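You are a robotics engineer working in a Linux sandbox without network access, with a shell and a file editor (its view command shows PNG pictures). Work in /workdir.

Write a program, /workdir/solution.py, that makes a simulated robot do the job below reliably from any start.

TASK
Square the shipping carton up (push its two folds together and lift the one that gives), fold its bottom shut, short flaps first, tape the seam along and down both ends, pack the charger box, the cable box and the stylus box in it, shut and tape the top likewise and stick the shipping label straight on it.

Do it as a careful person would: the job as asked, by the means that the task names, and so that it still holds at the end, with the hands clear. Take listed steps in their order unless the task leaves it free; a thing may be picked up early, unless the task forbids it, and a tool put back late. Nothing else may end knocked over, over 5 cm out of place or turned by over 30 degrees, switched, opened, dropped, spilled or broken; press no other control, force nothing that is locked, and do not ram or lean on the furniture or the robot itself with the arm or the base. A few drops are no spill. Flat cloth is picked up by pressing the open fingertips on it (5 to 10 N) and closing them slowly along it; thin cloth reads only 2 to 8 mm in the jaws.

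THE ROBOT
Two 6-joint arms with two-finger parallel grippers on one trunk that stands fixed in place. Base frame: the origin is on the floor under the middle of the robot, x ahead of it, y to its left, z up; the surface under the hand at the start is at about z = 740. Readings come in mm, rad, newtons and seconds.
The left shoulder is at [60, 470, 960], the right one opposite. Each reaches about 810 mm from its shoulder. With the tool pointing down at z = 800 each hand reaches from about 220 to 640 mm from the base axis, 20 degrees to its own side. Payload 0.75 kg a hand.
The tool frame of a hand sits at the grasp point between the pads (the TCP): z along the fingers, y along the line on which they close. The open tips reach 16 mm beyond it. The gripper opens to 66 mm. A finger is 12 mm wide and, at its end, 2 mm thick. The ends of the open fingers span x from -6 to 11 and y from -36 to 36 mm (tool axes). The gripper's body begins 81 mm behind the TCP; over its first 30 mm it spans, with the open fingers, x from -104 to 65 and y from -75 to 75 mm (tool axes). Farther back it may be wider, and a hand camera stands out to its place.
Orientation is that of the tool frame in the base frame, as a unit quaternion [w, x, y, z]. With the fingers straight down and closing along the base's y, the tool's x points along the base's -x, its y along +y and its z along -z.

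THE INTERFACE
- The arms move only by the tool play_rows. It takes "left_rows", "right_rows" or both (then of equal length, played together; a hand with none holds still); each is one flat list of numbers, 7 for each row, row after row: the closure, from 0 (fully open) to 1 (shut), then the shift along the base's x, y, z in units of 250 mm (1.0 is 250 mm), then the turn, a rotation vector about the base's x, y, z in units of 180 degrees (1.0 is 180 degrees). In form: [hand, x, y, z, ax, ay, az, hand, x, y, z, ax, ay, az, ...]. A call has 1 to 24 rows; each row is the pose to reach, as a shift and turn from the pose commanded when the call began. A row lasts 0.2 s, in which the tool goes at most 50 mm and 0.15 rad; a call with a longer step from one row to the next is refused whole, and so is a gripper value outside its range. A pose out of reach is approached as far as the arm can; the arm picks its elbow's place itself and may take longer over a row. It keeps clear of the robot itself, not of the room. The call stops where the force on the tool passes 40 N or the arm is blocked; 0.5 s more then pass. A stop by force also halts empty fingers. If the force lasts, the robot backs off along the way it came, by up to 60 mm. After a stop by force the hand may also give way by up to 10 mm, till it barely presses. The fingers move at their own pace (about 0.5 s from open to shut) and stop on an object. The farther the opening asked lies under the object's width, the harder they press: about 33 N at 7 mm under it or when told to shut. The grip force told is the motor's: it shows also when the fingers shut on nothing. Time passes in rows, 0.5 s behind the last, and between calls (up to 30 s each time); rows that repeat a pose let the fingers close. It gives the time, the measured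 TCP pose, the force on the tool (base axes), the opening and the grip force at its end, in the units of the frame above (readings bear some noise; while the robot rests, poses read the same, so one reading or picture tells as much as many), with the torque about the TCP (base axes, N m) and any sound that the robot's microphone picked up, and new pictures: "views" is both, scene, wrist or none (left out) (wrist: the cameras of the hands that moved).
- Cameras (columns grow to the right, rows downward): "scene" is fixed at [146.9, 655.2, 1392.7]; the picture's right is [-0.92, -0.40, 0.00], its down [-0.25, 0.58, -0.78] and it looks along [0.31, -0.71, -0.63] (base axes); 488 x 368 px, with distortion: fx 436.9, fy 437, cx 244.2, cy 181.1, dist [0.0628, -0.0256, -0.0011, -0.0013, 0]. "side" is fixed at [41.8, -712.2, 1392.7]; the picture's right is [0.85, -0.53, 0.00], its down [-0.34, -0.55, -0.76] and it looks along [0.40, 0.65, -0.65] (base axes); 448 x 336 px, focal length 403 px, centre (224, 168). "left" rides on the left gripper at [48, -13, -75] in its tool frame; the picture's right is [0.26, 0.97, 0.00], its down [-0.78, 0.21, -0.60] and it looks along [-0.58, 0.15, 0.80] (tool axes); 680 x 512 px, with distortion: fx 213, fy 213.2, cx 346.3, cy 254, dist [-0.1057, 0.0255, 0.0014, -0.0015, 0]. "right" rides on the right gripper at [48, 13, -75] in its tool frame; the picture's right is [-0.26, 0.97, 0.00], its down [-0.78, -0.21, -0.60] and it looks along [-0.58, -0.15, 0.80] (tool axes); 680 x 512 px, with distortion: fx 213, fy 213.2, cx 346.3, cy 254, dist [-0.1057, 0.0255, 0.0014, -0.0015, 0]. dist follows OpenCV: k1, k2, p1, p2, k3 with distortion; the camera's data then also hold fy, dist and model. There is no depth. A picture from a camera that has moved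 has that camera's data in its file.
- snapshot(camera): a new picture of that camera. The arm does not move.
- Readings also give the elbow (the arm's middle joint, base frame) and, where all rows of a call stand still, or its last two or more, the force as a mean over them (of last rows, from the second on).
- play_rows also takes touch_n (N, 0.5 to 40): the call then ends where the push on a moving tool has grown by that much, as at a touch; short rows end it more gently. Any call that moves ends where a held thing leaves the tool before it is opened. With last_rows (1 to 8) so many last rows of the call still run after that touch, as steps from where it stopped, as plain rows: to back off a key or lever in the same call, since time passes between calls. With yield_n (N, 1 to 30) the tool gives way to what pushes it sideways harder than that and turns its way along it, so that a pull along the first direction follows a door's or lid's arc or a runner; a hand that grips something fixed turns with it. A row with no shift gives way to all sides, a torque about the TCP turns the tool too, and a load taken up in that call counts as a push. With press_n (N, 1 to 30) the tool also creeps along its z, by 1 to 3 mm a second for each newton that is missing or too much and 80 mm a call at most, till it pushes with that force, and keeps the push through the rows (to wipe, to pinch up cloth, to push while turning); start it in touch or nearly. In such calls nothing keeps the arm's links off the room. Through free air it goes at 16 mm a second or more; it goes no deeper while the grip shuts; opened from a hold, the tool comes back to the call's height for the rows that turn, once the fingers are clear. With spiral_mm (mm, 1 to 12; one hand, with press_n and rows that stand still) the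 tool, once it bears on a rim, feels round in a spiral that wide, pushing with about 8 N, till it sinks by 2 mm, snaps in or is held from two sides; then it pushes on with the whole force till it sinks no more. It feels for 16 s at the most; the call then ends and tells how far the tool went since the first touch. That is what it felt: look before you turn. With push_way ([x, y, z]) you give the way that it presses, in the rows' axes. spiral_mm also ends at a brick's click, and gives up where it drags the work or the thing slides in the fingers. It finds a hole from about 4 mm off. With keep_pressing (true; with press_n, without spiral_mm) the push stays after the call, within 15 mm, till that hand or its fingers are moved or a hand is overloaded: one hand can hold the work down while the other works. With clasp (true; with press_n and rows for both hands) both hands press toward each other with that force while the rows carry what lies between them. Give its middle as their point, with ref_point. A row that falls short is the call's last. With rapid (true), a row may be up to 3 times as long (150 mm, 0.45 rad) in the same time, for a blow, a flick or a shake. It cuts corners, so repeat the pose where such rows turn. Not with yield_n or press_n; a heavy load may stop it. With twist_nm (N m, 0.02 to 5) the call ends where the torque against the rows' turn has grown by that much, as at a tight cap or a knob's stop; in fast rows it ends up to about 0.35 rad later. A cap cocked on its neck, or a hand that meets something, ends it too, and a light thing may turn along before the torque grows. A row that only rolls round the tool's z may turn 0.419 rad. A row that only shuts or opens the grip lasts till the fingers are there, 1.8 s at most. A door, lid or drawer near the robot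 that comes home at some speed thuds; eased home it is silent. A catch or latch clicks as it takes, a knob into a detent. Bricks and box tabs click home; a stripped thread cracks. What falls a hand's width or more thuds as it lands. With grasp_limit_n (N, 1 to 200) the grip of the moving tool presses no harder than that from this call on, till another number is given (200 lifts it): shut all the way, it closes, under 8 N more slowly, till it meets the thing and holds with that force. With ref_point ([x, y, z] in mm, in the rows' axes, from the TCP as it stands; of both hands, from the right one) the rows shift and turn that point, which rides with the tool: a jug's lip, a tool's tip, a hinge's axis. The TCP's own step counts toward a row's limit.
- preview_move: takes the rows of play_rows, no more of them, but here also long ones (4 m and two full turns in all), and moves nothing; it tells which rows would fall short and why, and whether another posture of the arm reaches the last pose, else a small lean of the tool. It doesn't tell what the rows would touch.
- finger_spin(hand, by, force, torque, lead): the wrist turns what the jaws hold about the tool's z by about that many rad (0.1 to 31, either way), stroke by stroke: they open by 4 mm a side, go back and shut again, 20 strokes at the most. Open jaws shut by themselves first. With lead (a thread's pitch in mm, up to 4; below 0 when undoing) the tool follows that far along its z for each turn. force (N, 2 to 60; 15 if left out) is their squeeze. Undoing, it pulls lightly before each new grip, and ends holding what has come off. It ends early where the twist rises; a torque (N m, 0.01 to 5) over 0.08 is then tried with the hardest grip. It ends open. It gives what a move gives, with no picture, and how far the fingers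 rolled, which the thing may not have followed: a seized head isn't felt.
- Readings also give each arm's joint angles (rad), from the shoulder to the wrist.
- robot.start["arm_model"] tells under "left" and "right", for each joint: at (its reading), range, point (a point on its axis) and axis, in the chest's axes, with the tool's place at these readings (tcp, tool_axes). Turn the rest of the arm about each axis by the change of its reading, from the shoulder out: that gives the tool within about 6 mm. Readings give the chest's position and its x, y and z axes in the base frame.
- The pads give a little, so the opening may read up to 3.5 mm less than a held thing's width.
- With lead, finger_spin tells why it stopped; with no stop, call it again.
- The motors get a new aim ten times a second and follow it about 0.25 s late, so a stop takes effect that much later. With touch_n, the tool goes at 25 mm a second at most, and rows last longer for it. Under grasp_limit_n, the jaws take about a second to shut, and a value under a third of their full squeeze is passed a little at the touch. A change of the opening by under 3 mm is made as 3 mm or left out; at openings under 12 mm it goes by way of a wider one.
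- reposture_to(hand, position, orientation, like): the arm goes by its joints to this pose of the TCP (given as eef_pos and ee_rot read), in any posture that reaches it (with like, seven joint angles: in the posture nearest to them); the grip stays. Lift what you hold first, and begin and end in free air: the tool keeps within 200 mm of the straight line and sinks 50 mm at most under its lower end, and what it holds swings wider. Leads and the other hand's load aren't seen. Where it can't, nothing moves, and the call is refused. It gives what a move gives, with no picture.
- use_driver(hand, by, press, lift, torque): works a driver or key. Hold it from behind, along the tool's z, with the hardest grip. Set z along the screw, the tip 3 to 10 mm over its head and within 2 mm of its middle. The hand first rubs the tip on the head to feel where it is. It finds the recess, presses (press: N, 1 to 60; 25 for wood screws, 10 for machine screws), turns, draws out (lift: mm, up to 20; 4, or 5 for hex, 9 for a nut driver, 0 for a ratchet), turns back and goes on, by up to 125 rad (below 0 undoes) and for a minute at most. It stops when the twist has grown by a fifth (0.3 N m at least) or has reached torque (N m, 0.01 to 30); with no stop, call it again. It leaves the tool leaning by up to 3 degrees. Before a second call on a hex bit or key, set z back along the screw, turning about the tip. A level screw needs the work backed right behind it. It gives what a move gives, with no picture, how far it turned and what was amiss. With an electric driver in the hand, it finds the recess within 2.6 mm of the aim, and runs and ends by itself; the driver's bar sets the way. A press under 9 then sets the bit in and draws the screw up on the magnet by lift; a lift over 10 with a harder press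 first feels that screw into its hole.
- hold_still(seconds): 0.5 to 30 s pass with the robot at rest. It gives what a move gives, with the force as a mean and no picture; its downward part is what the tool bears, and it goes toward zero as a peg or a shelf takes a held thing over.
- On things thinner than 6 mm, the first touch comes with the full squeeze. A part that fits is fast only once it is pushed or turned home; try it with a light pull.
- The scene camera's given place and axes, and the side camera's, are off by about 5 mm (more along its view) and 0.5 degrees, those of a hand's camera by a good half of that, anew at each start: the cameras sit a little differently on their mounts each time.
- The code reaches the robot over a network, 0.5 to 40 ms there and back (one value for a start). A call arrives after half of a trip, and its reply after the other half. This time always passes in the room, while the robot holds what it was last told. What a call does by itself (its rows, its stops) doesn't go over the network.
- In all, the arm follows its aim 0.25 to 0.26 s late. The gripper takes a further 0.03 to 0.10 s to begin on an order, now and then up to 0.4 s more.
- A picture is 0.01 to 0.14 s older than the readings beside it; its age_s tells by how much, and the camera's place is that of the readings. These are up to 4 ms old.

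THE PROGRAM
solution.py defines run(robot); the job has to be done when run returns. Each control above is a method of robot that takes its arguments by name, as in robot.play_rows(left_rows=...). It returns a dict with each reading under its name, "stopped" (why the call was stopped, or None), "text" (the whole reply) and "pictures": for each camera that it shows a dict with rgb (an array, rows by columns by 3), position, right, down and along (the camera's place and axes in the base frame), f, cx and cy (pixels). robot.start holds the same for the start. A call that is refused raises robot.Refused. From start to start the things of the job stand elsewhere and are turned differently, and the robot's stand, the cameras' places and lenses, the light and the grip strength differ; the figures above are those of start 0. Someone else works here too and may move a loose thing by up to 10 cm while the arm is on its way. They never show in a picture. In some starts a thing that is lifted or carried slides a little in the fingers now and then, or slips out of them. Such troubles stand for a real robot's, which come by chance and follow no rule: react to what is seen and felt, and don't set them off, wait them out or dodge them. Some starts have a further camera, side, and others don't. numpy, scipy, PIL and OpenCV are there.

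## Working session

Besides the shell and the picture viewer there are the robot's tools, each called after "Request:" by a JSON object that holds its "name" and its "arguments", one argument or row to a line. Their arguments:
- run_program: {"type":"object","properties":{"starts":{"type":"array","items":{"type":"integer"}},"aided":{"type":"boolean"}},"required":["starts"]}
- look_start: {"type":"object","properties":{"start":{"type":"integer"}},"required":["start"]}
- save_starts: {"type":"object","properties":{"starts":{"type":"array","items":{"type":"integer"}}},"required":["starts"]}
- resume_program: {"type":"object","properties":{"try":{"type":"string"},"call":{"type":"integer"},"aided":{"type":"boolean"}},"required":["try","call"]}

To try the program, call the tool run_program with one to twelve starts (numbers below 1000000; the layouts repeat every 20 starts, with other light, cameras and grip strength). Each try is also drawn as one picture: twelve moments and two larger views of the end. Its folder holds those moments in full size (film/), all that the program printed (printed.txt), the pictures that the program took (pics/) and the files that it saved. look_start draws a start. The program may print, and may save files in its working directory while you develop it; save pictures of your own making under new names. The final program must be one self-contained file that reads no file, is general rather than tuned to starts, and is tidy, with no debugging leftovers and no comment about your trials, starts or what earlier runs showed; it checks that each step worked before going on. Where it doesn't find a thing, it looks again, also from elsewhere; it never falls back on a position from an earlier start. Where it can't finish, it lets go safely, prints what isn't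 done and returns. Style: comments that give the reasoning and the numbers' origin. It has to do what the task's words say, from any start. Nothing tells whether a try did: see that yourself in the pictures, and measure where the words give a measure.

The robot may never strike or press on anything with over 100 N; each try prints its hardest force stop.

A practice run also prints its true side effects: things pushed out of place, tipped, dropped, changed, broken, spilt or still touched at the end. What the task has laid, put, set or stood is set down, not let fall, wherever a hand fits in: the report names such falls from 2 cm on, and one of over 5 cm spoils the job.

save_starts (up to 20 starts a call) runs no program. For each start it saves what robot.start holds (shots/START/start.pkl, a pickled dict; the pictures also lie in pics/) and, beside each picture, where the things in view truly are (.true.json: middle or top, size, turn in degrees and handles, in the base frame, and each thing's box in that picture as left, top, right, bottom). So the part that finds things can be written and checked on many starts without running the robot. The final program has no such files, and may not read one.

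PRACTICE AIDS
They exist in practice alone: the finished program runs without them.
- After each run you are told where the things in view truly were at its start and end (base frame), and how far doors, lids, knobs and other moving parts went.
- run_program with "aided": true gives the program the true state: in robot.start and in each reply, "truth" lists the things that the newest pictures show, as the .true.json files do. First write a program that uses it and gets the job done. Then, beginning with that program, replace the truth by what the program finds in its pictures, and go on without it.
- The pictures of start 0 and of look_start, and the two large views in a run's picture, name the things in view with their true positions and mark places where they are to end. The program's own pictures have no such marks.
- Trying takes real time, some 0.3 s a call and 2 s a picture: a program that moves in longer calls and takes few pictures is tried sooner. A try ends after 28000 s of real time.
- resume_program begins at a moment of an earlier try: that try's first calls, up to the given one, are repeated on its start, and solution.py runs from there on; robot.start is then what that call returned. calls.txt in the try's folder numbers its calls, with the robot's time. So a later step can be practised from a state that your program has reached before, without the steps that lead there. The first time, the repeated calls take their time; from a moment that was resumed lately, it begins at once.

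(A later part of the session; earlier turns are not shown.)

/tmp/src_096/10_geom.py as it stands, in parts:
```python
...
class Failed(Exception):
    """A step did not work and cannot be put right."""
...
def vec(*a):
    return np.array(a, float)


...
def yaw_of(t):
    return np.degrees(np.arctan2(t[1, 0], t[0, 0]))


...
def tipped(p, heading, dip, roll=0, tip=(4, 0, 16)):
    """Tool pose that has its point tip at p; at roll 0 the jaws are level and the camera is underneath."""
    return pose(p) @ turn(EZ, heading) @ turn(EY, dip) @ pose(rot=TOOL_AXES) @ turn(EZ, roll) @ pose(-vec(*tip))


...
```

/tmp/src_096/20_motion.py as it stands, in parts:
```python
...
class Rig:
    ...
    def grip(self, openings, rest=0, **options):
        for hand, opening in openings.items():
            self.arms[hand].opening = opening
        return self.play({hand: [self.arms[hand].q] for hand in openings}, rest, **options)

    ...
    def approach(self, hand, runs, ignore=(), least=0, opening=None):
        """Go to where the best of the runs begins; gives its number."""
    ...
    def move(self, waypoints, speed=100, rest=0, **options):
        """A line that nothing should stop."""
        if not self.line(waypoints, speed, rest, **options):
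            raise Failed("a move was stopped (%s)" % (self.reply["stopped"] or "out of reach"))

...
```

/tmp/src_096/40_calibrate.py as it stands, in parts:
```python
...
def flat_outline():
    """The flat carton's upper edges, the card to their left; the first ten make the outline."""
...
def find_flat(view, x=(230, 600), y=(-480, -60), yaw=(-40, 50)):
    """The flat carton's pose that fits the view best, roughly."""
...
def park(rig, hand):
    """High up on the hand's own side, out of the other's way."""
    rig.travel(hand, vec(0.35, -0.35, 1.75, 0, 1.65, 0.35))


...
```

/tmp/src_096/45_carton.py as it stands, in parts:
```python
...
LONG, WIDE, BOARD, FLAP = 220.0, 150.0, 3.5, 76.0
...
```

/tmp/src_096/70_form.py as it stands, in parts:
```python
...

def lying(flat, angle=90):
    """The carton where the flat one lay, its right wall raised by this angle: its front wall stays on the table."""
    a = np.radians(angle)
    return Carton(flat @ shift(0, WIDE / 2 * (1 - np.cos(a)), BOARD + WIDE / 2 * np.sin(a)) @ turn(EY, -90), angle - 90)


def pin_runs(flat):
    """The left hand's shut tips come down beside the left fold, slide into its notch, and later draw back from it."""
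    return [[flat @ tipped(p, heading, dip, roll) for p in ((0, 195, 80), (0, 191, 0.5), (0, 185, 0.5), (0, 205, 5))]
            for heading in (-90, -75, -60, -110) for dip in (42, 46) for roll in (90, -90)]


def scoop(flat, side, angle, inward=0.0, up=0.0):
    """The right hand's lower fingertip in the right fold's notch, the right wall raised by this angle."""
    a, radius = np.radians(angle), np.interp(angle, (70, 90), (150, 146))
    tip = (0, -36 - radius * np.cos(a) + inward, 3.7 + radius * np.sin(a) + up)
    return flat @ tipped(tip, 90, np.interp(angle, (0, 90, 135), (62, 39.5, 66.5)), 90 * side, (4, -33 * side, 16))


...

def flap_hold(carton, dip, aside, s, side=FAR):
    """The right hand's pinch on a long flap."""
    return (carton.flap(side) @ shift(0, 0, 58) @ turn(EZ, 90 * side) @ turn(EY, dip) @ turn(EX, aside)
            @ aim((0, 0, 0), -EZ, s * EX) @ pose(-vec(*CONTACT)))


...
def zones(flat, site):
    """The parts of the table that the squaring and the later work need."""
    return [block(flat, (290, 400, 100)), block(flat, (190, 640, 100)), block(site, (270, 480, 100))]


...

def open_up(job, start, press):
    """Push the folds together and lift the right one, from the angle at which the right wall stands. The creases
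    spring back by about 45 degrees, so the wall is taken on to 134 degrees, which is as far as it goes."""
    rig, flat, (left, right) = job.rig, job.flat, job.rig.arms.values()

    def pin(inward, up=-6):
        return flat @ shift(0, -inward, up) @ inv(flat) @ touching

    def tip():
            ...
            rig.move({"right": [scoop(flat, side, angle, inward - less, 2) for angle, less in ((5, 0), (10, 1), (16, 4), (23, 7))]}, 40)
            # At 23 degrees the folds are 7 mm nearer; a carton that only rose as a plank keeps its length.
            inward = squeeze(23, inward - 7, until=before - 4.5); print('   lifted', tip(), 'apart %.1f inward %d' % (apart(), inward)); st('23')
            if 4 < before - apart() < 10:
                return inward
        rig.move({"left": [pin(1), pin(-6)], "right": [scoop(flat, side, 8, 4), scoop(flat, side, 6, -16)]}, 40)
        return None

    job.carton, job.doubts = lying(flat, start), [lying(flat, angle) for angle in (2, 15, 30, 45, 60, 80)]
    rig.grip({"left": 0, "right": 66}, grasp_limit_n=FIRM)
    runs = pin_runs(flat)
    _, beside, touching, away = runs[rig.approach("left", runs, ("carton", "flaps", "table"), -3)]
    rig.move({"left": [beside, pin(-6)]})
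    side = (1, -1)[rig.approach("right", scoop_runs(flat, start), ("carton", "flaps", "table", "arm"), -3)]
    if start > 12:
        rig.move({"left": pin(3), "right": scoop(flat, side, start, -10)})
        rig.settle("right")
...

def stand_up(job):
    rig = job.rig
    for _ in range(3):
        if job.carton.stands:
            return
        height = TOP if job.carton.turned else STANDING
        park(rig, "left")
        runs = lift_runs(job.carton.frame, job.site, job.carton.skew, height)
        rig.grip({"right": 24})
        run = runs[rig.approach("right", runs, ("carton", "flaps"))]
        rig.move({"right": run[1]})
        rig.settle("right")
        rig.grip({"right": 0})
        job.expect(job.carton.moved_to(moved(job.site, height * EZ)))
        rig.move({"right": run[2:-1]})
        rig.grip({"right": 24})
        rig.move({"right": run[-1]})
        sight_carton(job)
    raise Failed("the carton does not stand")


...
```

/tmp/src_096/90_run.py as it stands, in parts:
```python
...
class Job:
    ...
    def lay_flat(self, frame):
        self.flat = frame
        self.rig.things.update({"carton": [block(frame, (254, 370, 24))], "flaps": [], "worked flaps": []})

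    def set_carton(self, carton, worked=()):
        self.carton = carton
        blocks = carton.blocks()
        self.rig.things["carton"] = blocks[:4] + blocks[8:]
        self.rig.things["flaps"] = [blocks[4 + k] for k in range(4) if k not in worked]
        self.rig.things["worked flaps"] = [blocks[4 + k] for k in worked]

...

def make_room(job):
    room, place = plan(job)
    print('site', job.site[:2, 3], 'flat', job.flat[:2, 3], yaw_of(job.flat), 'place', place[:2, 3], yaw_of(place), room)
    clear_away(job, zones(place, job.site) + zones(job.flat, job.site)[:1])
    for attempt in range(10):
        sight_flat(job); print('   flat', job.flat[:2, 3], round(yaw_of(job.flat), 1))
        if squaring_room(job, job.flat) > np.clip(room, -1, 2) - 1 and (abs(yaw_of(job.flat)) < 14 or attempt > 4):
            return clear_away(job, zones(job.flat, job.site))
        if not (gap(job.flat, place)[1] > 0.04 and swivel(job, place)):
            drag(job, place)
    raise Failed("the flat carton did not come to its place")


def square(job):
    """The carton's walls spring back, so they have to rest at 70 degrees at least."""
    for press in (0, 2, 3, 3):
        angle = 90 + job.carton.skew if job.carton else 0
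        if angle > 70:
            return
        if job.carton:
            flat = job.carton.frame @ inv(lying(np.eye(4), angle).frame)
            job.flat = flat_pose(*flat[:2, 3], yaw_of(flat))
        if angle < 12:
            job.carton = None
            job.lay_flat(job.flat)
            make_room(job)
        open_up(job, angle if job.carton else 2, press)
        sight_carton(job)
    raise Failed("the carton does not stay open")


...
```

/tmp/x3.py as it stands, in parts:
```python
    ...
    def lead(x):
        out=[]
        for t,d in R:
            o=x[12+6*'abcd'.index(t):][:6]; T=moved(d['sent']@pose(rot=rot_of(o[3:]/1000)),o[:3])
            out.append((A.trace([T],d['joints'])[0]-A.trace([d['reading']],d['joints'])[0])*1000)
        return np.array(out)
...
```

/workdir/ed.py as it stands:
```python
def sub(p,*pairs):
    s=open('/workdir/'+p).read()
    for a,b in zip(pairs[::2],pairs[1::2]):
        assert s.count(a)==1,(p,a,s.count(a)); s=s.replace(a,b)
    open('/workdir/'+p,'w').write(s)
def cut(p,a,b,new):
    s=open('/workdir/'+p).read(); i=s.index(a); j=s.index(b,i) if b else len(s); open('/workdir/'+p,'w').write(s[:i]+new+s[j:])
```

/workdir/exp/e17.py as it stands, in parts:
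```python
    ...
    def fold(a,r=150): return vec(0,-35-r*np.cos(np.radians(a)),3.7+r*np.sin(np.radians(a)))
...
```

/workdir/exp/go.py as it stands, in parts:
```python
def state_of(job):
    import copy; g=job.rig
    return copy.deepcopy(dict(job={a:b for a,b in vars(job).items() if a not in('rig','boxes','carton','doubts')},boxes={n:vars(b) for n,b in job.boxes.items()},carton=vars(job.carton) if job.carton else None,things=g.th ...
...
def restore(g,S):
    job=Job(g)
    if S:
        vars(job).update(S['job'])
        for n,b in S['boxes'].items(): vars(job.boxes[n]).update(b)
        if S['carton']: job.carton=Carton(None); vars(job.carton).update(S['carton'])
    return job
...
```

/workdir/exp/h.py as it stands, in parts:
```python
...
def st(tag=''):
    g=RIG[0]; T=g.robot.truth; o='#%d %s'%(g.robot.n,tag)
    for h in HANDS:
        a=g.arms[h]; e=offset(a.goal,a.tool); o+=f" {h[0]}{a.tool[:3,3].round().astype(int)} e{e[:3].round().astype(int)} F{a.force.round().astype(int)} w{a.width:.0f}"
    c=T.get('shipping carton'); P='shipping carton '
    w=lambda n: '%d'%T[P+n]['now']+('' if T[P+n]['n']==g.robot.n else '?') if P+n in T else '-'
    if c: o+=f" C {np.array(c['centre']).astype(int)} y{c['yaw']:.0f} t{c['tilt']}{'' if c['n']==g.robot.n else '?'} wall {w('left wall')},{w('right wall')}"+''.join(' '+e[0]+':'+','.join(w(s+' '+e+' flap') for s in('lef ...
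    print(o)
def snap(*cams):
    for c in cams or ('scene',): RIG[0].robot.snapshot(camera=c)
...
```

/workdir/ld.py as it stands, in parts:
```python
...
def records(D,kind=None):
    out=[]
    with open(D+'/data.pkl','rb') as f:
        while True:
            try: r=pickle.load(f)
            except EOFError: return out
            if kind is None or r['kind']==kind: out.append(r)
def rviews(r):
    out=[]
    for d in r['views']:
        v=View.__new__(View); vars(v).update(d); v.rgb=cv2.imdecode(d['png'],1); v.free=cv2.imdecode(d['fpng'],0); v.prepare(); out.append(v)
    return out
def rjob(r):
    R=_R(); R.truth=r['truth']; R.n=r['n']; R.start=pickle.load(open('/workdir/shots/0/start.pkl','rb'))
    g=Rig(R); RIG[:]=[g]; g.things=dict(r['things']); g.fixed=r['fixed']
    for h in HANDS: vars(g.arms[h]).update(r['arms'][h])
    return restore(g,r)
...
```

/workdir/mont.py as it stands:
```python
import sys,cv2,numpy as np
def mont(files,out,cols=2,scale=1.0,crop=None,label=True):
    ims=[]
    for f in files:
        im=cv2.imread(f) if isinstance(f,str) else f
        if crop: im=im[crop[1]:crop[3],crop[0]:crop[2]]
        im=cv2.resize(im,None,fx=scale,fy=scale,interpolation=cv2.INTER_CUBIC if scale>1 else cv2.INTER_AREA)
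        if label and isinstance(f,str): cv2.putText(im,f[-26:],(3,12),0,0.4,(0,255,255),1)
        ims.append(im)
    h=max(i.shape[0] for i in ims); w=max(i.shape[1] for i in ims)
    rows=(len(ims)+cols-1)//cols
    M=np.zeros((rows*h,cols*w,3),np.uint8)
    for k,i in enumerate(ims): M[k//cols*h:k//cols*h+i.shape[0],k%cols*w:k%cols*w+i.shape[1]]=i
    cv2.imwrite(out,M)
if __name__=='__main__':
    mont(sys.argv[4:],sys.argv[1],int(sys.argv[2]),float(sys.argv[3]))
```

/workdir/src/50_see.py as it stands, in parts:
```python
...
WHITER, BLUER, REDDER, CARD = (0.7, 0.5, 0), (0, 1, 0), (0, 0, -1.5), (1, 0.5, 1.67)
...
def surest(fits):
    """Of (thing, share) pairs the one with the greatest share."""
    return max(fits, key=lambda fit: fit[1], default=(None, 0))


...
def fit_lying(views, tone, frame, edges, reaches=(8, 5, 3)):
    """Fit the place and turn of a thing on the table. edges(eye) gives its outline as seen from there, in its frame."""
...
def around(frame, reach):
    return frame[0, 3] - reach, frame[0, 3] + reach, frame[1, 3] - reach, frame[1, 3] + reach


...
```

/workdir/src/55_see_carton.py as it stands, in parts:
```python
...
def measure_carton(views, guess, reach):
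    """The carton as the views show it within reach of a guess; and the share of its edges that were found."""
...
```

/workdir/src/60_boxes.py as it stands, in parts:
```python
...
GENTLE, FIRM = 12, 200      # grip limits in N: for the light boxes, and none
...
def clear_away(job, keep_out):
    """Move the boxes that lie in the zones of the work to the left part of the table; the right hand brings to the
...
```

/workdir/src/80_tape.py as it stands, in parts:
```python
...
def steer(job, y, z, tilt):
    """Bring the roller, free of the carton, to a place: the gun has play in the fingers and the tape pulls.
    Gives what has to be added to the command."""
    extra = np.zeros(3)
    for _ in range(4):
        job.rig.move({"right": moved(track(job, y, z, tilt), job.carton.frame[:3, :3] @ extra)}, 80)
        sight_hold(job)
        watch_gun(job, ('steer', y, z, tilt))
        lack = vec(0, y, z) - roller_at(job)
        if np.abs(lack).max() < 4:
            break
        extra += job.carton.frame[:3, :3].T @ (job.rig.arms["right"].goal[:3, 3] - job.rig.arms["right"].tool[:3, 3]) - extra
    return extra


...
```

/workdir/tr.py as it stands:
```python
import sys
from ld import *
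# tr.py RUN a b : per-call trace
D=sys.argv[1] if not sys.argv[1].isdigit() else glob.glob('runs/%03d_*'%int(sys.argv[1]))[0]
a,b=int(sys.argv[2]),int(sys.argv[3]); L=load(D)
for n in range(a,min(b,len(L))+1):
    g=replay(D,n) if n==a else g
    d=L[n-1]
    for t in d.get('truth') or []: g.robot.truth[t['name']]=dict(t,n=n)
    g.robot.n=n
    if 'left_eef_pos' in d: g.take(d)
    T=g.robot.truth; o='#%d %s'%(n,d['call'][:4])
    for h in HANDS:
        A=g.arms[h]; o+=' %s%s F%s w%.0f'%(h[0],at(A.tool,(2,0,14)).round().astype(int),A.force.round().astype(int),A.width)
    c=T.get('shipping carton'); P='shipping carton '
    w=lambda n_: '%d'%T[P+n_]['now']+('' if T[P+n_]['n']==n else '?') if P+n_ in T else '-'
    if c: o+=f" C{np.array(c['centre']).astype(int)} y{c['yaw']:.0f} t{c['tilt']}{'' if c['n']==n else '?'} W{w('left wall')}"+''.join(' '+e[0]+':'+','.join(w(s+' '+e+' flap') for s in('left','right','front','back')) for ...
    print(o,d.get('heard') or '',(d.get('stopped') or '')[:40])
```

```bash
cd /workdir; python3 tr.py runs/094_start30 217 224 | cut -c1-170; python3 tr.py runs/092_start29 1 400 | grep -B2 -A5 "W114" | cut -c1-170; grep -n "def tipped" -A8 src/10_geom.py; cat src/45_carton.py
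```

```text
#217 play l[394 -67 742] F[-5 17 13] w0 r[ 448 -395  827] F[ -2 -13  -2] w66 C[ 399 -180  742] y-80 t0 W26 b:0,0,0,0 t:0,0,0?,0  
#218 play l[392 -66 742] F[ 6 -3  1] w0 r[ 428 -277  920] F[14 -1  3] w66 C[ 400 -180  742] y-80 t0 W87 b:0,0,0,0 t:0,0,0?,0  
#219 play l[382 -46 742] F[ 4 -7 -9] w0 r[ 420 -231  914] F[ 0 -8  0] w66 C[ 398 -181  743] y-79 t1 W105 b:0,0,0,0 t:0,0,0?,0  
#220 play l[312 416 929] F[ 1 -1 -8] w0 r[ 418 -225  915] F[ 0 -2 -2] w66 C[ 397 -168  742] y-80 t0 W102 b:0?,0,0,0 t:0,0,0,0  
#221 play l[ 313  372 1098] F[ 0 -1 -6] w0 r[ 418 -225  916] F[ 0 -1 -1] w66 C[ 397 -166  742] y-80 t0 W101 b:0?,0,0,0 t:0,0,0,0  
#222 play l[ 313  372 1101] F[ 2 -2 -3] w0 r[ 403 -143  875] F[-7 -3 10] w66 C[ 385 -102  742] y-80 t0 W110 b:0?,0,0,0 t:0,0,0,0  
#223 play l[ 313  372 1101] F[ 3 -2 -4] w0 r[ 403 -143  875] F[-6 -2 10] w66 C[ 385 -102  742] y-80 t0 W110 b:0?,0,0,0 t:0,0,0,0  
#224 play l[ 313  372 1102] F[ 4 -2 -2] w0 r[ 438 -350  941] F[-2  0 -7] w66 C[377 -64 742] y-80 t0 W110? b:0?,0,0,0 t:0?,0,0,0  
#165 play l[ 355 -160  733] F[-10  27  15] w0 r[ 319 -495  820] F[-2 -6 -6] w66 C[ 345 -271  744] y-97 t1 W24 b:0,0,0,0 t:0,0,0?,0  
#166 play l[ 354 -159  733] F[ 7 -9  0] w0 r[ 337 -375  918] F[10 -6  7] w65 C[ 346 -274  745] y-96 t2 W88 b:0,0,0,0 t:0,0,0?,0  
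#167 play l[ 352 -135  734] F[  9 -16  -8] w0 r[ 341 -324  908] F[ 0 -4 -6] w66 C[ 343 -287  749] y-96 t4 W114 b:0,0,0,0 t:0,0,0?,0  
#168 play l[ 328  365 1088] F[10 -5  7] w0 r[ 342 -322  910] F[ 2 -1 -4] w66 C[ 347 -280  742] y-98 t0 W108 b:0?,0,0,0 t:0,0,0,0  
#169 play l[ 310  382 1094] F[ 9 -4  6] w0 r[ 342 -322  910] F[ 2 -1 -4] w66 C[ 348 -280  742] y-98 t0 W108 b:0?,0,0,0 t:0,0,0,0  
#170 play l[ 309  383 1094] F[ 6 -4  1] w0 r[ 352 -241  868] F[-10  -8  10] w66 C[ 350 -267  742] y-97 t0 W135 b:1,0,0,0 t:0?,0,0,0  
#171 play l[ 309  383 1094] F[ 5 -3 -1] w0 r[ 352 -241  868] F[-8 -7 10] w66 C[ 350 -267  742] y-97 t0 W135 b:1,0,0,0 t:0?,0,0,0  
#172 play l[ 308  383 1094] F[ 6 -2  4] w0 r[ 326 -448  939] F[ 1  1 -8] w66 C[ 348 -275  742] y-97 t0 W82 b:1?,0,0,0 t:0?,0,0,0  
119:def tipped(p, heading, dip, roll=0, tip=(4, 0, 16)):
120-    """Tool pose that has its point tip at p; at roll 0 the jaws are level and the camera is underneath."""
121-    return pose(p) @ turn(EZ, heading) @ turn(EY, dip) @ pose(rot=TOOL_AXES) @ turn(EZ, roll) @ pose(-vec(*tip))
122-
123-
124-def shoulder(hand):
125-    return vec(60, -470 * SIDE[hand], 960)
126-
127-


# ----------------------------------------------------------------- the carton
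# Its frame: origin in its middle, y along the seams toward its left end, z toward the flaps that
# are worked on. The sizes are measured on the flat carton; the walls are hinged at their inner faces.

LONG, WIDE, BOARD, FLAP = 220.0, 150.0, 3.5, 76.0
FAR, LEFT, NEAR, RIGHT = range(4)
RIM = (50.5, 47.0, 50.5, 47.0)          # the flaps' creases, from the middle
STANDING = RIM[FAR] + FLAP               # the middle's height while it stands on its open flaps
SPAN = (LONG, WIDE, LONG, WIDE)
UPPER_FLAPS, LOWER_FLAPS = 0, 1


class Carton:
    def __init__(self, frame, skew=0.0):
        self.frame = frame
        self.skew = skew                 # degrees by which the end walls stand off square
        self.flaps = np.zeros((2, 4))    # degrees by which each flap is folded in
        self.taped = False               # tape holds the upper flaps shut

    @property
    def stands(self):
        return self.frame[2, 2] > 0.7

    @property
    def turned(self):
        """It has been turned over: its shut bottom is the lower end."""
        return self.flaps[LOWER_FLAPS].min() > 80

    def moved_to(self, frame, skew=None):
        other = Carton(frame, self.skew if skew is None else skew)
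        other.flaps, other.taped = self.flaps.copy(), self.taped
        return other

    def wall(self, side):
        """A wall's frame: origin in the middle of the board, x outward, z as the carton's."""
        s = np.radians(self.skew)
        place = (shift(0, LONG / 2, 0) @ turn(EZ, 90 + self.skew) if side % 2
                 else shift(WIDE / 2 * np.cos(s), WIDE / 2 * np.sin(s), 0))
        return self.frame @ turn(EZ, 180 * (side // 2)) @ place @ shift(BOARD / 2, 0, 0)

    def flap(self, side, end=UPPER_FLAPS, angle=None):
        """A flap's frame: origin in the middle of its crease, x out of its outer face, z toward its edge."""
        angle = self.flaps[end, side] if angle is None else angle
        return self.wall(side) @ turn(EX, 180 * end) @ shift(0, 0, RIM[side]) @ turn(EY, -angle)

    def panels(self):
        """Middle and size of each wall and flap."""
        return [(self.wall(k), (BOARD, SPAN[k], 2 * RIM[k])) for k in range(4)] + [
            (self.flap(k, end) @ shift(0, 0, FLAP / 2), (BOARD, SPAN[k] - 6, FLAP)) for end in (0, 1) for k in range(4)]

    def blocks(self):
        return [block(*panel) for panel in self.panels()]

    def changed(self, x=0, y=0, yaw=0, skew=0, *flaps):
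        """A copy that is shifted on the table, turned about its middle, sheared, and has its upper flaps folded on."""
        other = self.moved_to(nudged(self.frame, vec(x, y, 0, 0, 0, np.radians(yaw))), self.skew + skew)
        if not self.stands:
            other.frame[2, 3] = TABLE + BOARD + WIDE / 2 * np.cos(np.radians(other.skew))
        other.flaps[UPPER_FLAPS, :len(flaps)] += np.multiply(flaps, not self.taped)
        return other

    def flap_edges(self, side, end=UPPER_FLAPS, angle=None):
        """A flap's three free edges; the long one in two halves."""
        half = SPAN[side] / 2 - 3
        corners = at(self.flap(side, end, angle), [(1, -half, 0), (1, -half, FLAP), (1, 0, FLAP), (1, half, FLAP), (1, half, 0)])
        return list(zip(corners, corners[1:]))

    def edges(self):
        """The walls' corners and creases, and the flaps' edges; of flaps that are taped shut only two ends show."""
        edges = []
        for side in range(4):
            half, rim = SPAN[side] / 2 + BOARD / 2, RIM[side]
            corners = at(self.wall(side), [(0, -half, rim), (0, half, rim), (0, half, -rim), (0, -half, -rim)])
            edges += list(zip(corners, corners[1:]))
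            edges += self.flap_edges(side)[::3] * (side in (FAR, NEAR)) if self.taped else self.flap_edges(side)
            edges += [] if self.turned else self.flap_edges(side, LOWER_FLAPS)
        return edges
```

```bash
cd /workdir && cat > mkstate.py <<'E'
"mkstate.py RUN n step : state file from the sighting record at call n (sight_flat / sight_carton are re-fitted)"
import sys
from ld import *
D,n,step=sys.argv[1],int(sys.argv[2]),int(sys.argv[3])
r=[r for r in records(D) if r['n']==n][-1]; job=rjob(r); V=rviews(r)[-2-len(r['fixed']):]
if r['kind']=='sight_flat':
    region=around(job.flat,130); flat=find_flat(V[1],region[:2],region[2:],yaw_of(job.flat)+vec(-45,46))
    job.lay_flat(fit_lying(V,CARD,flat,lambda eye: flat_outline()[:10],(10,6,3))[0]); print(job.flat[:3,3],yaw_of(job.flat))
if r['kind']=='sight_carton':
    c,s=surest(measure_carton(V,g,k) for g in [job.carton]+job.doubts for k in (36,120)); job.doubts=[]; job.set_carton(c); print(c.frame[:3,3],c.skew,s)
pickle.dump(dict(state_of(job),step=step,arms=r['arms'],n=n,truth=r['truth']),open('%s/state_%d.pkl'%(D,n),'wb'))
E
python3 mkstate.py runs/094_start30 199 1; python3 mkstate.py runs/094_start30 230 1; grep -n "sight_flat" runs/092_start29/out.txt
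cat > exp/x1.py <<'E'
def main(g,S):
    job=restore(g,S); open_up(job,2,PRESS); snap(); st('end')
E
cat > /tmp/p.py <<'E'
PRESS=0
E
MORE="exp/x1.py /tmp/p.py" ./go 2 runs/094_start30/state_199.pkl
```

```text
[ 417.4 -248.8  740. ] 9.953146791611385
[388.9 -77.1 817.6] -8.769341791768797 0.3359840954274354
31:#121 sight_flat err -3 -4 -0.2
35:#132 sight_flat err -2 -5 -0.3
40:#150 sight_flat err -3 -5 -0.2
```

Request:
{"name": "resume_program", "arguments": {
  "try": "094_start30",
  "call": 199
}}

```text
start 30: the program ran to its end; ended at 413 s after 22 calls; force stops 0; side effects: none; picture: runs/097_start30/film.png
truly, at the start (base frame, mm): shipping carton middle [421.0, -165.0, 742.0], turned -53.0 degrees; charger box middle [355.0, 132.0, 758.0], turned 119.0 degrees; shipping carton inside top [385.0, -191.0, 818.0], turned -53.0 degrees; cable box middle [607.0, -70.0, 752.0], turned -26.0 degrees; stylus box middle [341.0, 28.0, 751.0], turned -165.0 degrees; shipping label middle [562.0, 54.0, 815.0], turned -85.0 degrees; shipping carton left bottom flap middle [332.0, -187.0, 748.0], turned to 0.0 degrees (shut 90.0, open 0.0); shipping carton front bottom flap middle [350.0, -218.0, 742.0], turned to 0.0 degrees (shut 90.0, open 0.0); shipping carton left wall middle [400.0, -136.0, 748.0], turned to 2.0 degrees (shut 90.0, open 0.0); shipping carton back bottom flap middle [439.0, -338.0, 751.0], turned to 0.0 degrees (shut 90.0, open 0.0); shipping carton back wall middle [510.0, -285.0, 751.0], turned to 178.0 degrees (shut 90.0, open 0.0); shipping carton left top flap middle [468.0, -86.0, 748.0], turned to 0.0 degrees (shut 90.0, open 0.0); shipping carton front top flap middle [492.0, -112.0, 742.0], turned to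 0.0 degrees (shut 90.0, open 0.0); shipping carton right bottom flap middle [463.0, -364.0, 744.0], turned to -0.0 degrees (shut 90.0, open 0.0); shipping carton right wall middle [531.0, -313.0, 744.0], turned to 2.0 degrees (shut 90.0, open 0.0); shipping carton back top flap middle [582.0, -232.0, 751.0], turned to 0.0 degrees (shut 90.0, open 0.0)
truly, at the end (base frame, mm): shipping carton middle [399.0, -178.0, 742.0], turned -80.0 degrees; charger box middle [355.0, 132.0, 758.0], turned 119.0 degrees; shipping carton inside top [355.0, -187.0, 818.0], turned -80.0 degrees; cable box middle [432.0, 200.0, 752.0], turned 0.0 degrees; stylus box middle [371.0, 261.0, 751.0], turned -179.0 degrees; shipping label middle [562.0, 54.0, 815.0], turned -85.0 degrees; shipping carton right wall middle [421.0, -298.0, 818.0], turned to 82.4 degrees (shut 90.0, open 0.0); shipping carton right top flap middle [504.0, -283.0, 818.0], turned to -0.0 degrees (shut 90.0, open 0.0); shipping carton right bottom flap middle [337.0, -314.0, 818.0], turned to 0.0 degrees (shut 90.0, open 0.0); shipping carton back wall middle [402.0, -198.0, 894.0], turned to 97.6 degrees (shut 90.0, open 0.0); shipping carton back top flap middle [490.0, -182.0, 894.0], turned to 0.4 degrees (shut 90.0, open 0.0); shipping carton back bottom flap middle [315.0, -214.0, 894.0], turned to 0.0 degrees (shut 90.0, open 0.0); shipping carton front top flap middle [486.0, -162.0, 742.0], turned to 0.0 degrees (shut 90.0, open 0.0); shipping carton front bottom flap middle [311.0, -195.0, 742.0], turned to 0.0 degrees (shut 90.0, open 0.0); shipping carton left wall middle [380.0, -78.0, 818.0], turned to 82.4 degrees (shut 90.0, open 0.0); shipping carton left top flap middle [464.0, -63.0, 818.0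], turned to 0.0 degrees (shut 90.0, open 0.0)
truly, parts that move: shipping carton left bottom flap turns from 90 (shut) to 0 (open) degrees: 0 at the start, 0 to 0.4 on the way, 0.4 at the end; shipping carton front bottom flap turns from 90 (shut) to 0 (open) degrees: 0 at the start, 0 to 0 on the way, 0 at the end; shipping carton left wall turns from 90 (shut) to 0 (open) degrees: 2 at the start, 2 to 135 on the way, 82.4 at the end; shipping carton back bottom flap turns from 90 (shut) to 0 (open) degrees: 0 at the start, 0 to 0 on the way, 0 at the end; shipping carton back wall turns from 90 (shut) to 0 (open) degrees: 178 at the start, 45 to 178 on the way, 97.6 at the end; shipping carton left top flap turns from 90 (shut) to 0 (open) degrees: 0 at the start, 0 to 0 on the way, 0 at the end; shipping carton front top flap turns from 90 (shut) to 0 (open) degrees: 0 at the start, 0 to 0 on the way, 0 at the end; shipping carton right bottom flap turns from 90 (shut) to 0 (open) degrees: -0 at the start, -0 to -0 on the way, 0 at the end
```

```bash
cd /workdir && cat runs/097_start30/out.txt | cut -c1-200; python3 tr.py runs/097_start30 13 22 | cut -c1-150; for d in runs/09[2-4]*; do awk '/== 1/,/== 2/' $d/out.txt | grep -E "^#[0-9]+ (82|free)" | head -2 | sed -E 's/^#[0-9]+ (free|82) l\[([^]]*)\] e\[([^]]*)\] F\[([^]]*)\].* r\[([^]]*)\] e\[([^]]*)\] F\[([^]]*)\].* C \[([^]]*)\] y(-?[0-9]+) (t[0-9]+).* wall ([0-9]+).*/\1 le[\3] re[\6] rF[\7] C[\8] /' | tr -s ' ' | tr '\n' '|'; awk '/== 1/,/== 2/' $d/out.txt | grep -E "^#[0-9]+ (82|free)" | head -2 | grep -oE " t[0-9]+\?? wall [0-9]+" | tr '\n' ' '; echo ${d:5}; done | grep free
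```

```text
   approach left 8 of 16 gap 26 [ 1.1  0.7  1.6 -1.3  0.2 -0.1]
   approach right 0 of 2 gap 79 [-0.1  0.4  1.8  0.5  1.2 -0.5]
   ready [  -0.7 -200.5    9.2]
#7  l[375 -58 751] e[ 2 -4  6] F[-3  7  9] w0 r[ 452 -425  779] e[-1  1  0] F[ 6  0 -6] w66 C [ 396 -175  742] y-80 t0? wall 2?,2? b:0?,0?,0?,0? t:0?,0?,0?,0?
   pushed [   4.3 -189.5   14.7] up 0.0 apart 372.5 inward 22
#12  l[384 -61 751] e[9 3 6] F[-8 20 15] w0 r[ 454 -412  784] e[  9 -24   1] F[ 15 -20  -5] w66 C [ 396 -175  742] y-80 t0? wall 2?,2? b:0?,0?,0?,0? t:0?,0?,0?,0?
   lifted [   4.5 -175.2   68.7] apart 364.3 inward 15
#14 23 l[384 -61 751] e[9 3 6] F[-6 16 14] w0 r[ 452 -401  840] e[  7 -15   3] F[  0 -11  -3] w66 C [ 396 -175  742] y-80 t0? wall 2?,2? b:0?,0?,0?,0? t:0?,0?,0?,0?
#15 82 l[383 -60 751] e[8 3 6] F[ 6 -1  0] w0 r[ 431 -288  930] e[ 3 -1  5] F[10 -2  1] w66 C [ 396 -175  742] y-80 t0? wall 2?,2? b:0?,0?,0?,0? t:0?,0?,0?,0?
#16 free l[371 -37 752] e[ 0  3 -4] F[  4  -9 -10] w0 r[ 422 -236  924] e[ 3 -1  3] F[-1 -6 -2] w66 C [ 396 -175  742] y-80 t0? wall 2?,2? b:0?,0?,0?,0? t:0?,0?,0?,0?
#20 134 l[ 315  373 1116] e[0 0 1] F[ 3 -2 -1] w0 r[ 408 -153  880] e[3 2 3] F[-8 -6  4] w66 C [ 396 -175  742] y-80 t0? wall 2?,2? b:0?,0?,0?,0? t:0?,0?,0?,0?
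#22 end l[ 315  373 1117] e[-1  1  1] F[ 3 -2 -1] w0 r[ 442 -358  952] e[ 1  2 -1] F[-2  2 -7] w66 C [ 396 -175  742] y-80 t0? wall 2?,2? b:0?,0?,0?,0? t:0?,0?,0?,0?
#13 play l[393 -68 742] F[-7 18 14] w0 r[ 450 -394  827] F[  2 -11  -3] w66  
#14 play l[393 -68 742] F[-6 16 14] w0 r[ 450 -394  828] F[  0 -11  -3] w66  
#15 play l[392 -67 742] F[ 6 -1  0] w0 r[ 428 -278  921] F[10 -2  1] w66  
#16 play l[380 -44 742] F[  4  -9 -10] w0 r[ 418 -227  914] F[-1 -6 -2] w66  
#17 play l[309 415 928] F[ 1 -1 -8] w0 r[ 418 -224  915] F[ 1 -1 -2] w66  
#18 play l[ 314  372 1098] F[ 1 -2 -7] w0 r[ 418 -224  915] F[ 2  0 -3] w66  
#19 play l[ 314  372 1102] F[ 3 -1 -2] w0 r[ 405 -148  867] F[-11  -8   5] w66  
#20 play l[ 314  372 1102] F[ 3 -2 -1] w0 r[ 405 -148  867] F[-8 -6  4] w66  
#21 play l[ 314  372 1103] F[ 3 -2 -1] w0 r[ 438 -348  942] F[-2  2 -7] w66  
#22 snap l[ 314  372 1103] F[ 3 -2 -1] w0 r[ 438 -348  942] F[-2  2 -7] w66  
82 le[9 5 5] re[ 8 -3 5] rF[ 4 -4 11] C[ 325 -222 743] |free le[ 1 3 -1] re[ 8 -2 6] rF[-2 -5 3] C[ 325 -222 742] | t0 wall 83  t0 wall 102 092_start21
82 le[5 2 5] re[ 2 -2 4] rF[10 -6 7] C[ 346 -274 745] |free le[ 1 4 -5] re[ 0 -2 -1] rF[ 0 -4 -6] C[ 343 -287 749] | t2 wall 88  t4 wall 114 092_start29
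82 le[6 3 5] re[ 4 -3 4] rF[13 -4 2] C[ 444 -263 743] |free le[ 0 2 -6] re[ 4 -5 4] rF[-2 -6 -2] C[ 444 -262 742] | t0 wall 86  t0 wall 104 092_start32
82 le[9 6 5] re[ 4 -1 5] rF[-7 -8 8] C[400 -98 743] |free le[ 1 4 -3] re[ 3 -1 5] rF[-11 -10 7] C[398 -98 744] | t0 wall 85  t1 wall 104 092_start34
82 le[10 8 7] re[ 4 -1 4] rF[-8 -6 7] C[ 380 -105 743] |free le[-1 4 -1] re[4 0 5] rF[-8 -9 8] C[ 379 -104 742] | t1 wall 83  t0 wall 101 093_start20
82 le[14 6 5] re[ 6 -1 6] rF[-3 -4 10] C[ 389 -204 743] |free le[ 0 1 -5] re[ 6 -2 7] rF[-4 -5 2] C[ 386 -202 742] | t0 wall 85  t0 wall 102 093_start22
82 le[22 14 4] re[ 4 -2 3] rF[-10 -4 6] C[ 451 -186 743] |free le[ 9 10 -6] re[ 5 -5 6] rF[-11 -11 8] C[ 446 -189 744] | t1 wall 81  t1 wall 101 093_start23
82 le[9 3 3] re[3 0 5] rF[ 4 -3 11] C[ 368 -199 743] |free le[-1 -1 -2] re[ 1 -2 5] rF[-7 -4 -1] C[ 367 -198 742] | t0 wall 87  t0 wall 104 093_start24
82 le[9 4 4] re[ 2 -2 5] rF[11 -5 1] C[ 376 -259 742] |free le[ 0 1 -2] re[ 2 -1 5] rF[-1 -2 -2] C[ 375 -258 742] | t0 wall 83  t0 wall 102 093_start26
82 le[6 4 6] re[ 2 -2 5] rF[10 -2 2] C[ 401 -179 742] |free le[-2 2 -2] re[ 2 -3 4] rF[ 0 -4 -2] C[ 401 -178 742] | t0 wall 86  t0 wall 103 093_start30
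82 le[22 10 5] re[ 3 -1 4] rF[ 2 -6 13] C[ 369 -250 742] |free le[10 8 -5] re[ 3 -3 7] rF[-10 -10 10] C[ 365 -251 744] | t0 wall 82  t1 wall 101 093_start35
82 le[23 15 4] re[ 4 -2 3] rF[-10 -5 5] C[ 450 -184 742] |free le[10 11 -6] re[ 7 -6 6] rF[-12 -11 10] C[ 446 -187 744] | t0 wall 80  t1 wall 100 094_start23
82 le[10 3 4] re[ 4 -1 6] rF[ 2 -4 11] C[ 367 -198 743] |free le[ 0 1 -4] re[ 1 -1 5] rF[-7 -4 1] C[ 366 -197 742] | t0 wall 86  t0 wall 104 094_start24
82 le[9 3 6] re[ 4 -1 4] rF[14 -1 3] C[ 400 -180 742] |free le[ 2 1 -4] re[ 4 -5 4] rF[ 0 -8 0] C[ 398 -181 743] | t0 wall 87  t1 wall 105 094_start30
82 le[17 9 7] re[ 2 -3 4] rF[10 -5 4] C[ 466 -242 742] |free le[ 3 3 -4] re[ 2 -6 6] rF[-4 -7 -1] C[ 462 -242 742] | t0 wall 84  t0 wall 101 094_start36
82 le[5 2 2] re[ 3 -1 5] rF[14 -2 1] C[ 399 -179 743] |free le[-1 0 -2] re[ 3 -1 6] rF[-3 -4 -2] C[ 399 -178 742] | t0 wall 84  t0 wall 103 094_start37
82 le[19 11 4] re[ 3 -1 4] rF[ 0 -3 8] C[ 466 -189 743] |free le[ 7 7 -6] re[ 6 -7 6] rF[-7 -8 0] C[ 462 -193 744] | t0 wall 83  t1 wall 102 094_start38
```

```bash
cd /workdir && cat > /tmp/e.py <<'E'
import sys; sys.path.insert(0,'/workdir')
from ed import *
P='src/70_form.py'
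sub(P,'(0, 185, 0.5), (0, 205, 5))]','(0, 185, 0.5), (0, 226, 18))]')
cut(P,'def scoop(flat','def flap_hold','''def right_fold(angle):
    """The right fold's hinge, the right wall raised by this angle. From the upright on it is taken 4 mm low, to bear down on it."""
    a, radius = np.radians(angle), np.interp(angle, (70, 90), (150, 146))
    return vec(0, -36 - radius * np.cos(a), 3.7 + radius * np.sin(a))


def scoop(flat, side, angle, inward=0.0, up=0.0):
    """The right hand's lower fingertip in the right fold's notch."""
    dip = np.interp(angle, (0, 90, 135), (62, 39.5, 66.5))
    return flat @ tipped(right_fold(angle) + (0, inward, up), 90, dip, 90 * side, (4, -33 * side, 16))


def straddle(flat, side, angle, inward=0.0, up=0.0):
    """The right hand's fingertips on both walls of the right fold. In mid-air its notch is too small to be hit."""
    dip = max(angle / 2, 40)
    d, a = np.radians((dip, max(angle, dip)))
    beyond = ASTRIDE * (np.sin(d) + np.cos(d) / np.tan(a)) - BOARD / np.tan(a / 2)
    return flat @ tipped(right_fold(angle) + (0, beyond + inward, BOARD + up), 90, dip, 90 * side, (4, ASTRIDE / 2 * side, 16))


def scoop_runs(flat, start=2, lead=scoop):
    return [[lead(flat, side, start, *((-14, 70) if lead is scoop else (-50, 35)))]
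            + [lead(flat, side, angle) for angle in np.linspace(start, 134, 6)] for side in (1, -1)]


''')
sub(P,'''def lying(flat''','''ASTRIDE = 26        # the jaws' opening round a fold


def lying(flat''')
cut(P,'''    job.carton, job.doubts = lying(flat, start)''','''def stand_up''','''    lead, opening = (scoop, 66) if start < 12 else (straddle, ASTRIDE)
    job.carton, job.doubts = lying(flat, start), [lying(flat, angle) for angle in (2, 15, 30, 45, 60, 80)]
    rig.grip({"left": 0, "right": opening}, grasp_limit_n=FIRM)
    runs = pin_runs(flat)
    _, beside, touching, away = runs[rig.approach("left", runs, ("carton", "flaps", "table"), -3)]
    rig.move({"left": [beside, pin(-6)]})
    side = (1, -1)[rig.approach("right", scoop_runs(flat, start, lead), ("carton", "flaps", "table", "arm"), -3)]
    if lead is straddle:
        overlap = 12
        rig.move({"left": [pin(1), pin(3)], "right": [lead(flat, side, start, -12, 6), lead(flat, side, start, overlap)]}, 40); st('astride')
    elif not (overlap := next(filter(None, map(gives, (0, 2, -2, 4, -4, 1, 6))), None)):
        raise Failed("the fold does not give")
    rig.move({"left": [pin(3)] * 7, "right": [lead(flat, side, *step) for step in
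                                              np.linspace((max(start + 5, 30), overlap), (82, 8), 7)]}, 50); st('82')
    # The left hand gets in the wall's way now. The right one bears down enough for the table's friction to take over.
    rig.move({"left": [pin(-2), away, away], "right": [lead(flat, side, angle, 6) for angle in (90, 100, 102)]}, 50); st('free')
    job.set_carton(lying(flat, 102))
    park(rig, "left")
    rig.move({"right": [lead(flat, side, angle, 5) for angle in (110, 120, 128, 134)]}, 50, rest=20); st("134")
    rig.move({"right": [lead(flat, side, angle, 5) for angle in range(130, 79, -10)] + [lead(flat, side, 75, -50, 30)]}, 70)
    job.set_carton(lying(flat, 82))


''')
sub(P,'def open_up(job, start, press):','def open_up(job, start):')
sub('src/90_run.py','''    for press in (0, 2, 3, 3):
''','''    for _ in range(4):
''','''            make_room(job)
        open_up(job, angle if job.carton else 2, press)
''','''            make_room(job)
        else:
            clear_away(job, zones(job.flat, job.site))
        open_up(job, angle if job.carton else 2)
''')
E
python3 /tmp/e.py; cat ed.py; cat > /tmp/mk.py <<'E'
import sys; sys.path.insert(0,'/workdir')
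from ld import *
D='runs/094_start30'; n=230
r=[r for r in records(D) if r['n']==n][-1]; job=rjob(r); V=rviews(r)[-2-len(r['fixed']):]; print(len(r['views']),[c.skew for c in r and job.doubts] or len(r['doubts']))
G=[job.carton]+[lying(job.flat,a) for a in (45,60,80)]
c,s=surest(measure_carton(V,g,120) for g in G); job.doubts=[]; job.set_carton(c); print(c.frame[:3,3],c.skew,s)
pickle.dump(dict(state_of(job),step=1,arms=r['arms'],n=n,truth=r['truth']),open('%s/state_%d.pkl'%(D,n),'wb'))
E
python3 /tmp/mk.py; ./go 3 runs/094_start30/state_230.pkl; cat mk20
```

```text
def sub(p,*pairs):
    s=open('/workdir/'+p).read()
    for a,b in zip(pairs[::2],pairs[1::2]):
        assert s.count(a)==1,(p,a,s.count(a)); s=s.replace(a,b)
    open('/workdir/'+p,'w').write(s)
def cut(p,a,b,new):
    s=open('/workdir/'+p).read(); i=s.index(a); j=s.index(b,i) if b else len(s); open('/workdir/'+p,'w').write(s[:i]+new+s[j:])
4 6
[ 391.3 -102.6  807.2] -31.805051282805618 0.8634453781512605
#!/bin/bash
cd /workdir; export OMP_NUM_THREADS=1 OPENBLAS_NUM_THREADS=1
python3 mock.py 0 1 2 3 4 5 6 7 8 9 > /tmp/m1.txt 2>&1 & sleep 1; python3 mock.py 10 11 12 13 14 15 16 17 18 19 > /tmp/m2.txt 2>&1; wait; cat /tmp/m1.txt /tmp/m2.txt | cut -c1-250
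```

Request:
{"name": "resume_program", "arguments": {
  "try": "094_start30",
  "call": 230
}}

```text
start 30: the program ran to its end; ended at 770 s after 225 calls; force stops 0; side effects: none; picture: runs/098_start30/film.png
truly, at the start (base frame, mm): shipping carton middle [421.0, -165.0, 742.0], turned -53.0 degrees; charger box middle [355.0, 132.0, 758.0], turned 119.0 degrees; shipping carton inside top [385.0, -191.0, 818.0], turned -53.0 degrees; cable box middle [607.0, -70.0, 752.0], turned -26.0 degrees; stylus box middle [341.0, 28.0, 751.0], turned -165.0 degrees; shipping label middle [562.0, 54.0, 815.0], turned -85.0 degrees; shipping carton left bottom flap middle [332.0, -187.0, 748.0], turned to 0.0 degrees (shut 90.0, open 0.0); shipping carton front bottom flap middle [350.0, -218.0, 742.0], turned to 0.0 degrees (shut 90.0, open 0.0); shipping carton left wall middle [400.0, -136.0, 748.0], turned to 2.0 degrees (shut 90.0, open 0.0); shipping carton back bottom flap middle [439.0, -338.0, 751.0], turned to 0.0 degrees (shut 90.0, open 0.0); shipping carton back wall middle [510.0, -285.0, 751.0], turned to 178.0 degrees (shut 90.0, open 0.0); shipping carton left top flap middle [468.0, -86.0, 748.0], turned to 0.0 degrees (shut 90.0, open 0.0); shipping carton front top flap middle [492.0, -112.0, 742.0], turned to 0.0 degrees (shut 90.0, open 0.0); shipping carton right bottom flap middle [463.0, -364.0, 744.0], turned to -0.0 degrees (shut 90.0, open 0.0); shipping carton right wall middle [531.0, -313.0, 744.0], turned to 2.0 degrees (shut 90.0, open 0.0); shipping carton back top flap middle [582.0, -232.0, 751.0], turned to 0.0 degrees (shut 90.0, open 0.0)
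truly, at the end (base frame, mm): shipping carton middle [404.0, -208.0, 742.0], turned -81.0 degrees; charger box middle [549.0, 180.0, 758.0], turned 45.0 degrees; shipping carton inside top [360.0, -214.0, 818.0], turned -81.0 degrees; cable box middle [491.0, 221.0, 752.0], turned 45.0 degrees; stylus box middle [371.0, 261.0, 751.0], turned -179.0 degrees; shipping label middle [562.0, 54.0, 815.0], turned -85.0 degrees; shipping carton back bottom flap middle [329.0, -304.0, 869.0], turned to 0.0 degrees (shut 90.0, open 0.0); shipping carton back wall middle [417.0, -291.0, 869.0], turned to 124.4 degrees (shut 90.0, open 0.0); shipping carton right bottom flap middle [343.0, -372.0, 804.0], turned to 0.0 degrees (shut 90.0, open 0.0); shipping carton back top flap middle [505.0, -278.0, 869.0], turned to 0.4 degrees (shut 90.0, open 0.0); shipping carton right wall middle [427.0, -360.0, 805.0], turned to 55.7 degrees (shut 90.0, open 0.0); shipping carton right top flap middle [511.0, -347.0, 804.0], turned to -0.0 degrees (shut 90.0, open 0.0); shipping carton left bottom flap middle [310.0, -152.0, 807.0], turned to 0.4 degrees (shut 90.0, open 0.0); shipping carton left wall middle [394.0, -139.0, 807.0], turned to 55.7 degrees (shut 90.0, open 0.0); shipping carton front bottom flap middle [316.0, -221.0, 742.0], turned to 0.0 degrees (shut 90.0, open 0.0); shipping carton left top flap middle [478.0, -126.0, 807.0], turned to 0.1 degrees (shut 90.0, open 0.0)
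truly, parts that move: shipping carton left bottom flap turns from 90 (shut) to 0 (open) degrees: 0 at the start, 0 to 0.4 on the way, 0.4 at the end; shipping carton front bottom flap turns from 90 (shut) to 0 (open) degrees: 0 at the start, 0 to 0 on the way, 0 at the end; shipping carton left wall turns from 90 (shut) to 0 (open) degrees: 2 at the start, 2 to 110.2 on the way, 55.7 at the end; shipping carton back bottom flap turns from 90 (shut) to 0 (open) degrees: 0 at the start, 0 to 0 on the way, 0 at the end; shipping carton back wall turns from 90 (shut) to 0 (open) degrees: 178 at the start, 69.8 to 178 on the way, 124.4 at the end; shipping carton left top flap turns from 90 (shut) to 0 (open) degrees: 0 at the start, 0 to 0.1 on the way, 0.1 at the end; shipping carton front top flap turns from 90 (shut) to 0 (open) degrees: 0 at the start, 0 to 0.1 on the way, 0.1 at the end; shipping carton right bottom flap turns from 90 (shut) to 0 (open) degrees: -0 at the start, -0 to -0 on the way, 0 at the end
GAVE UP at squaring the carton
```

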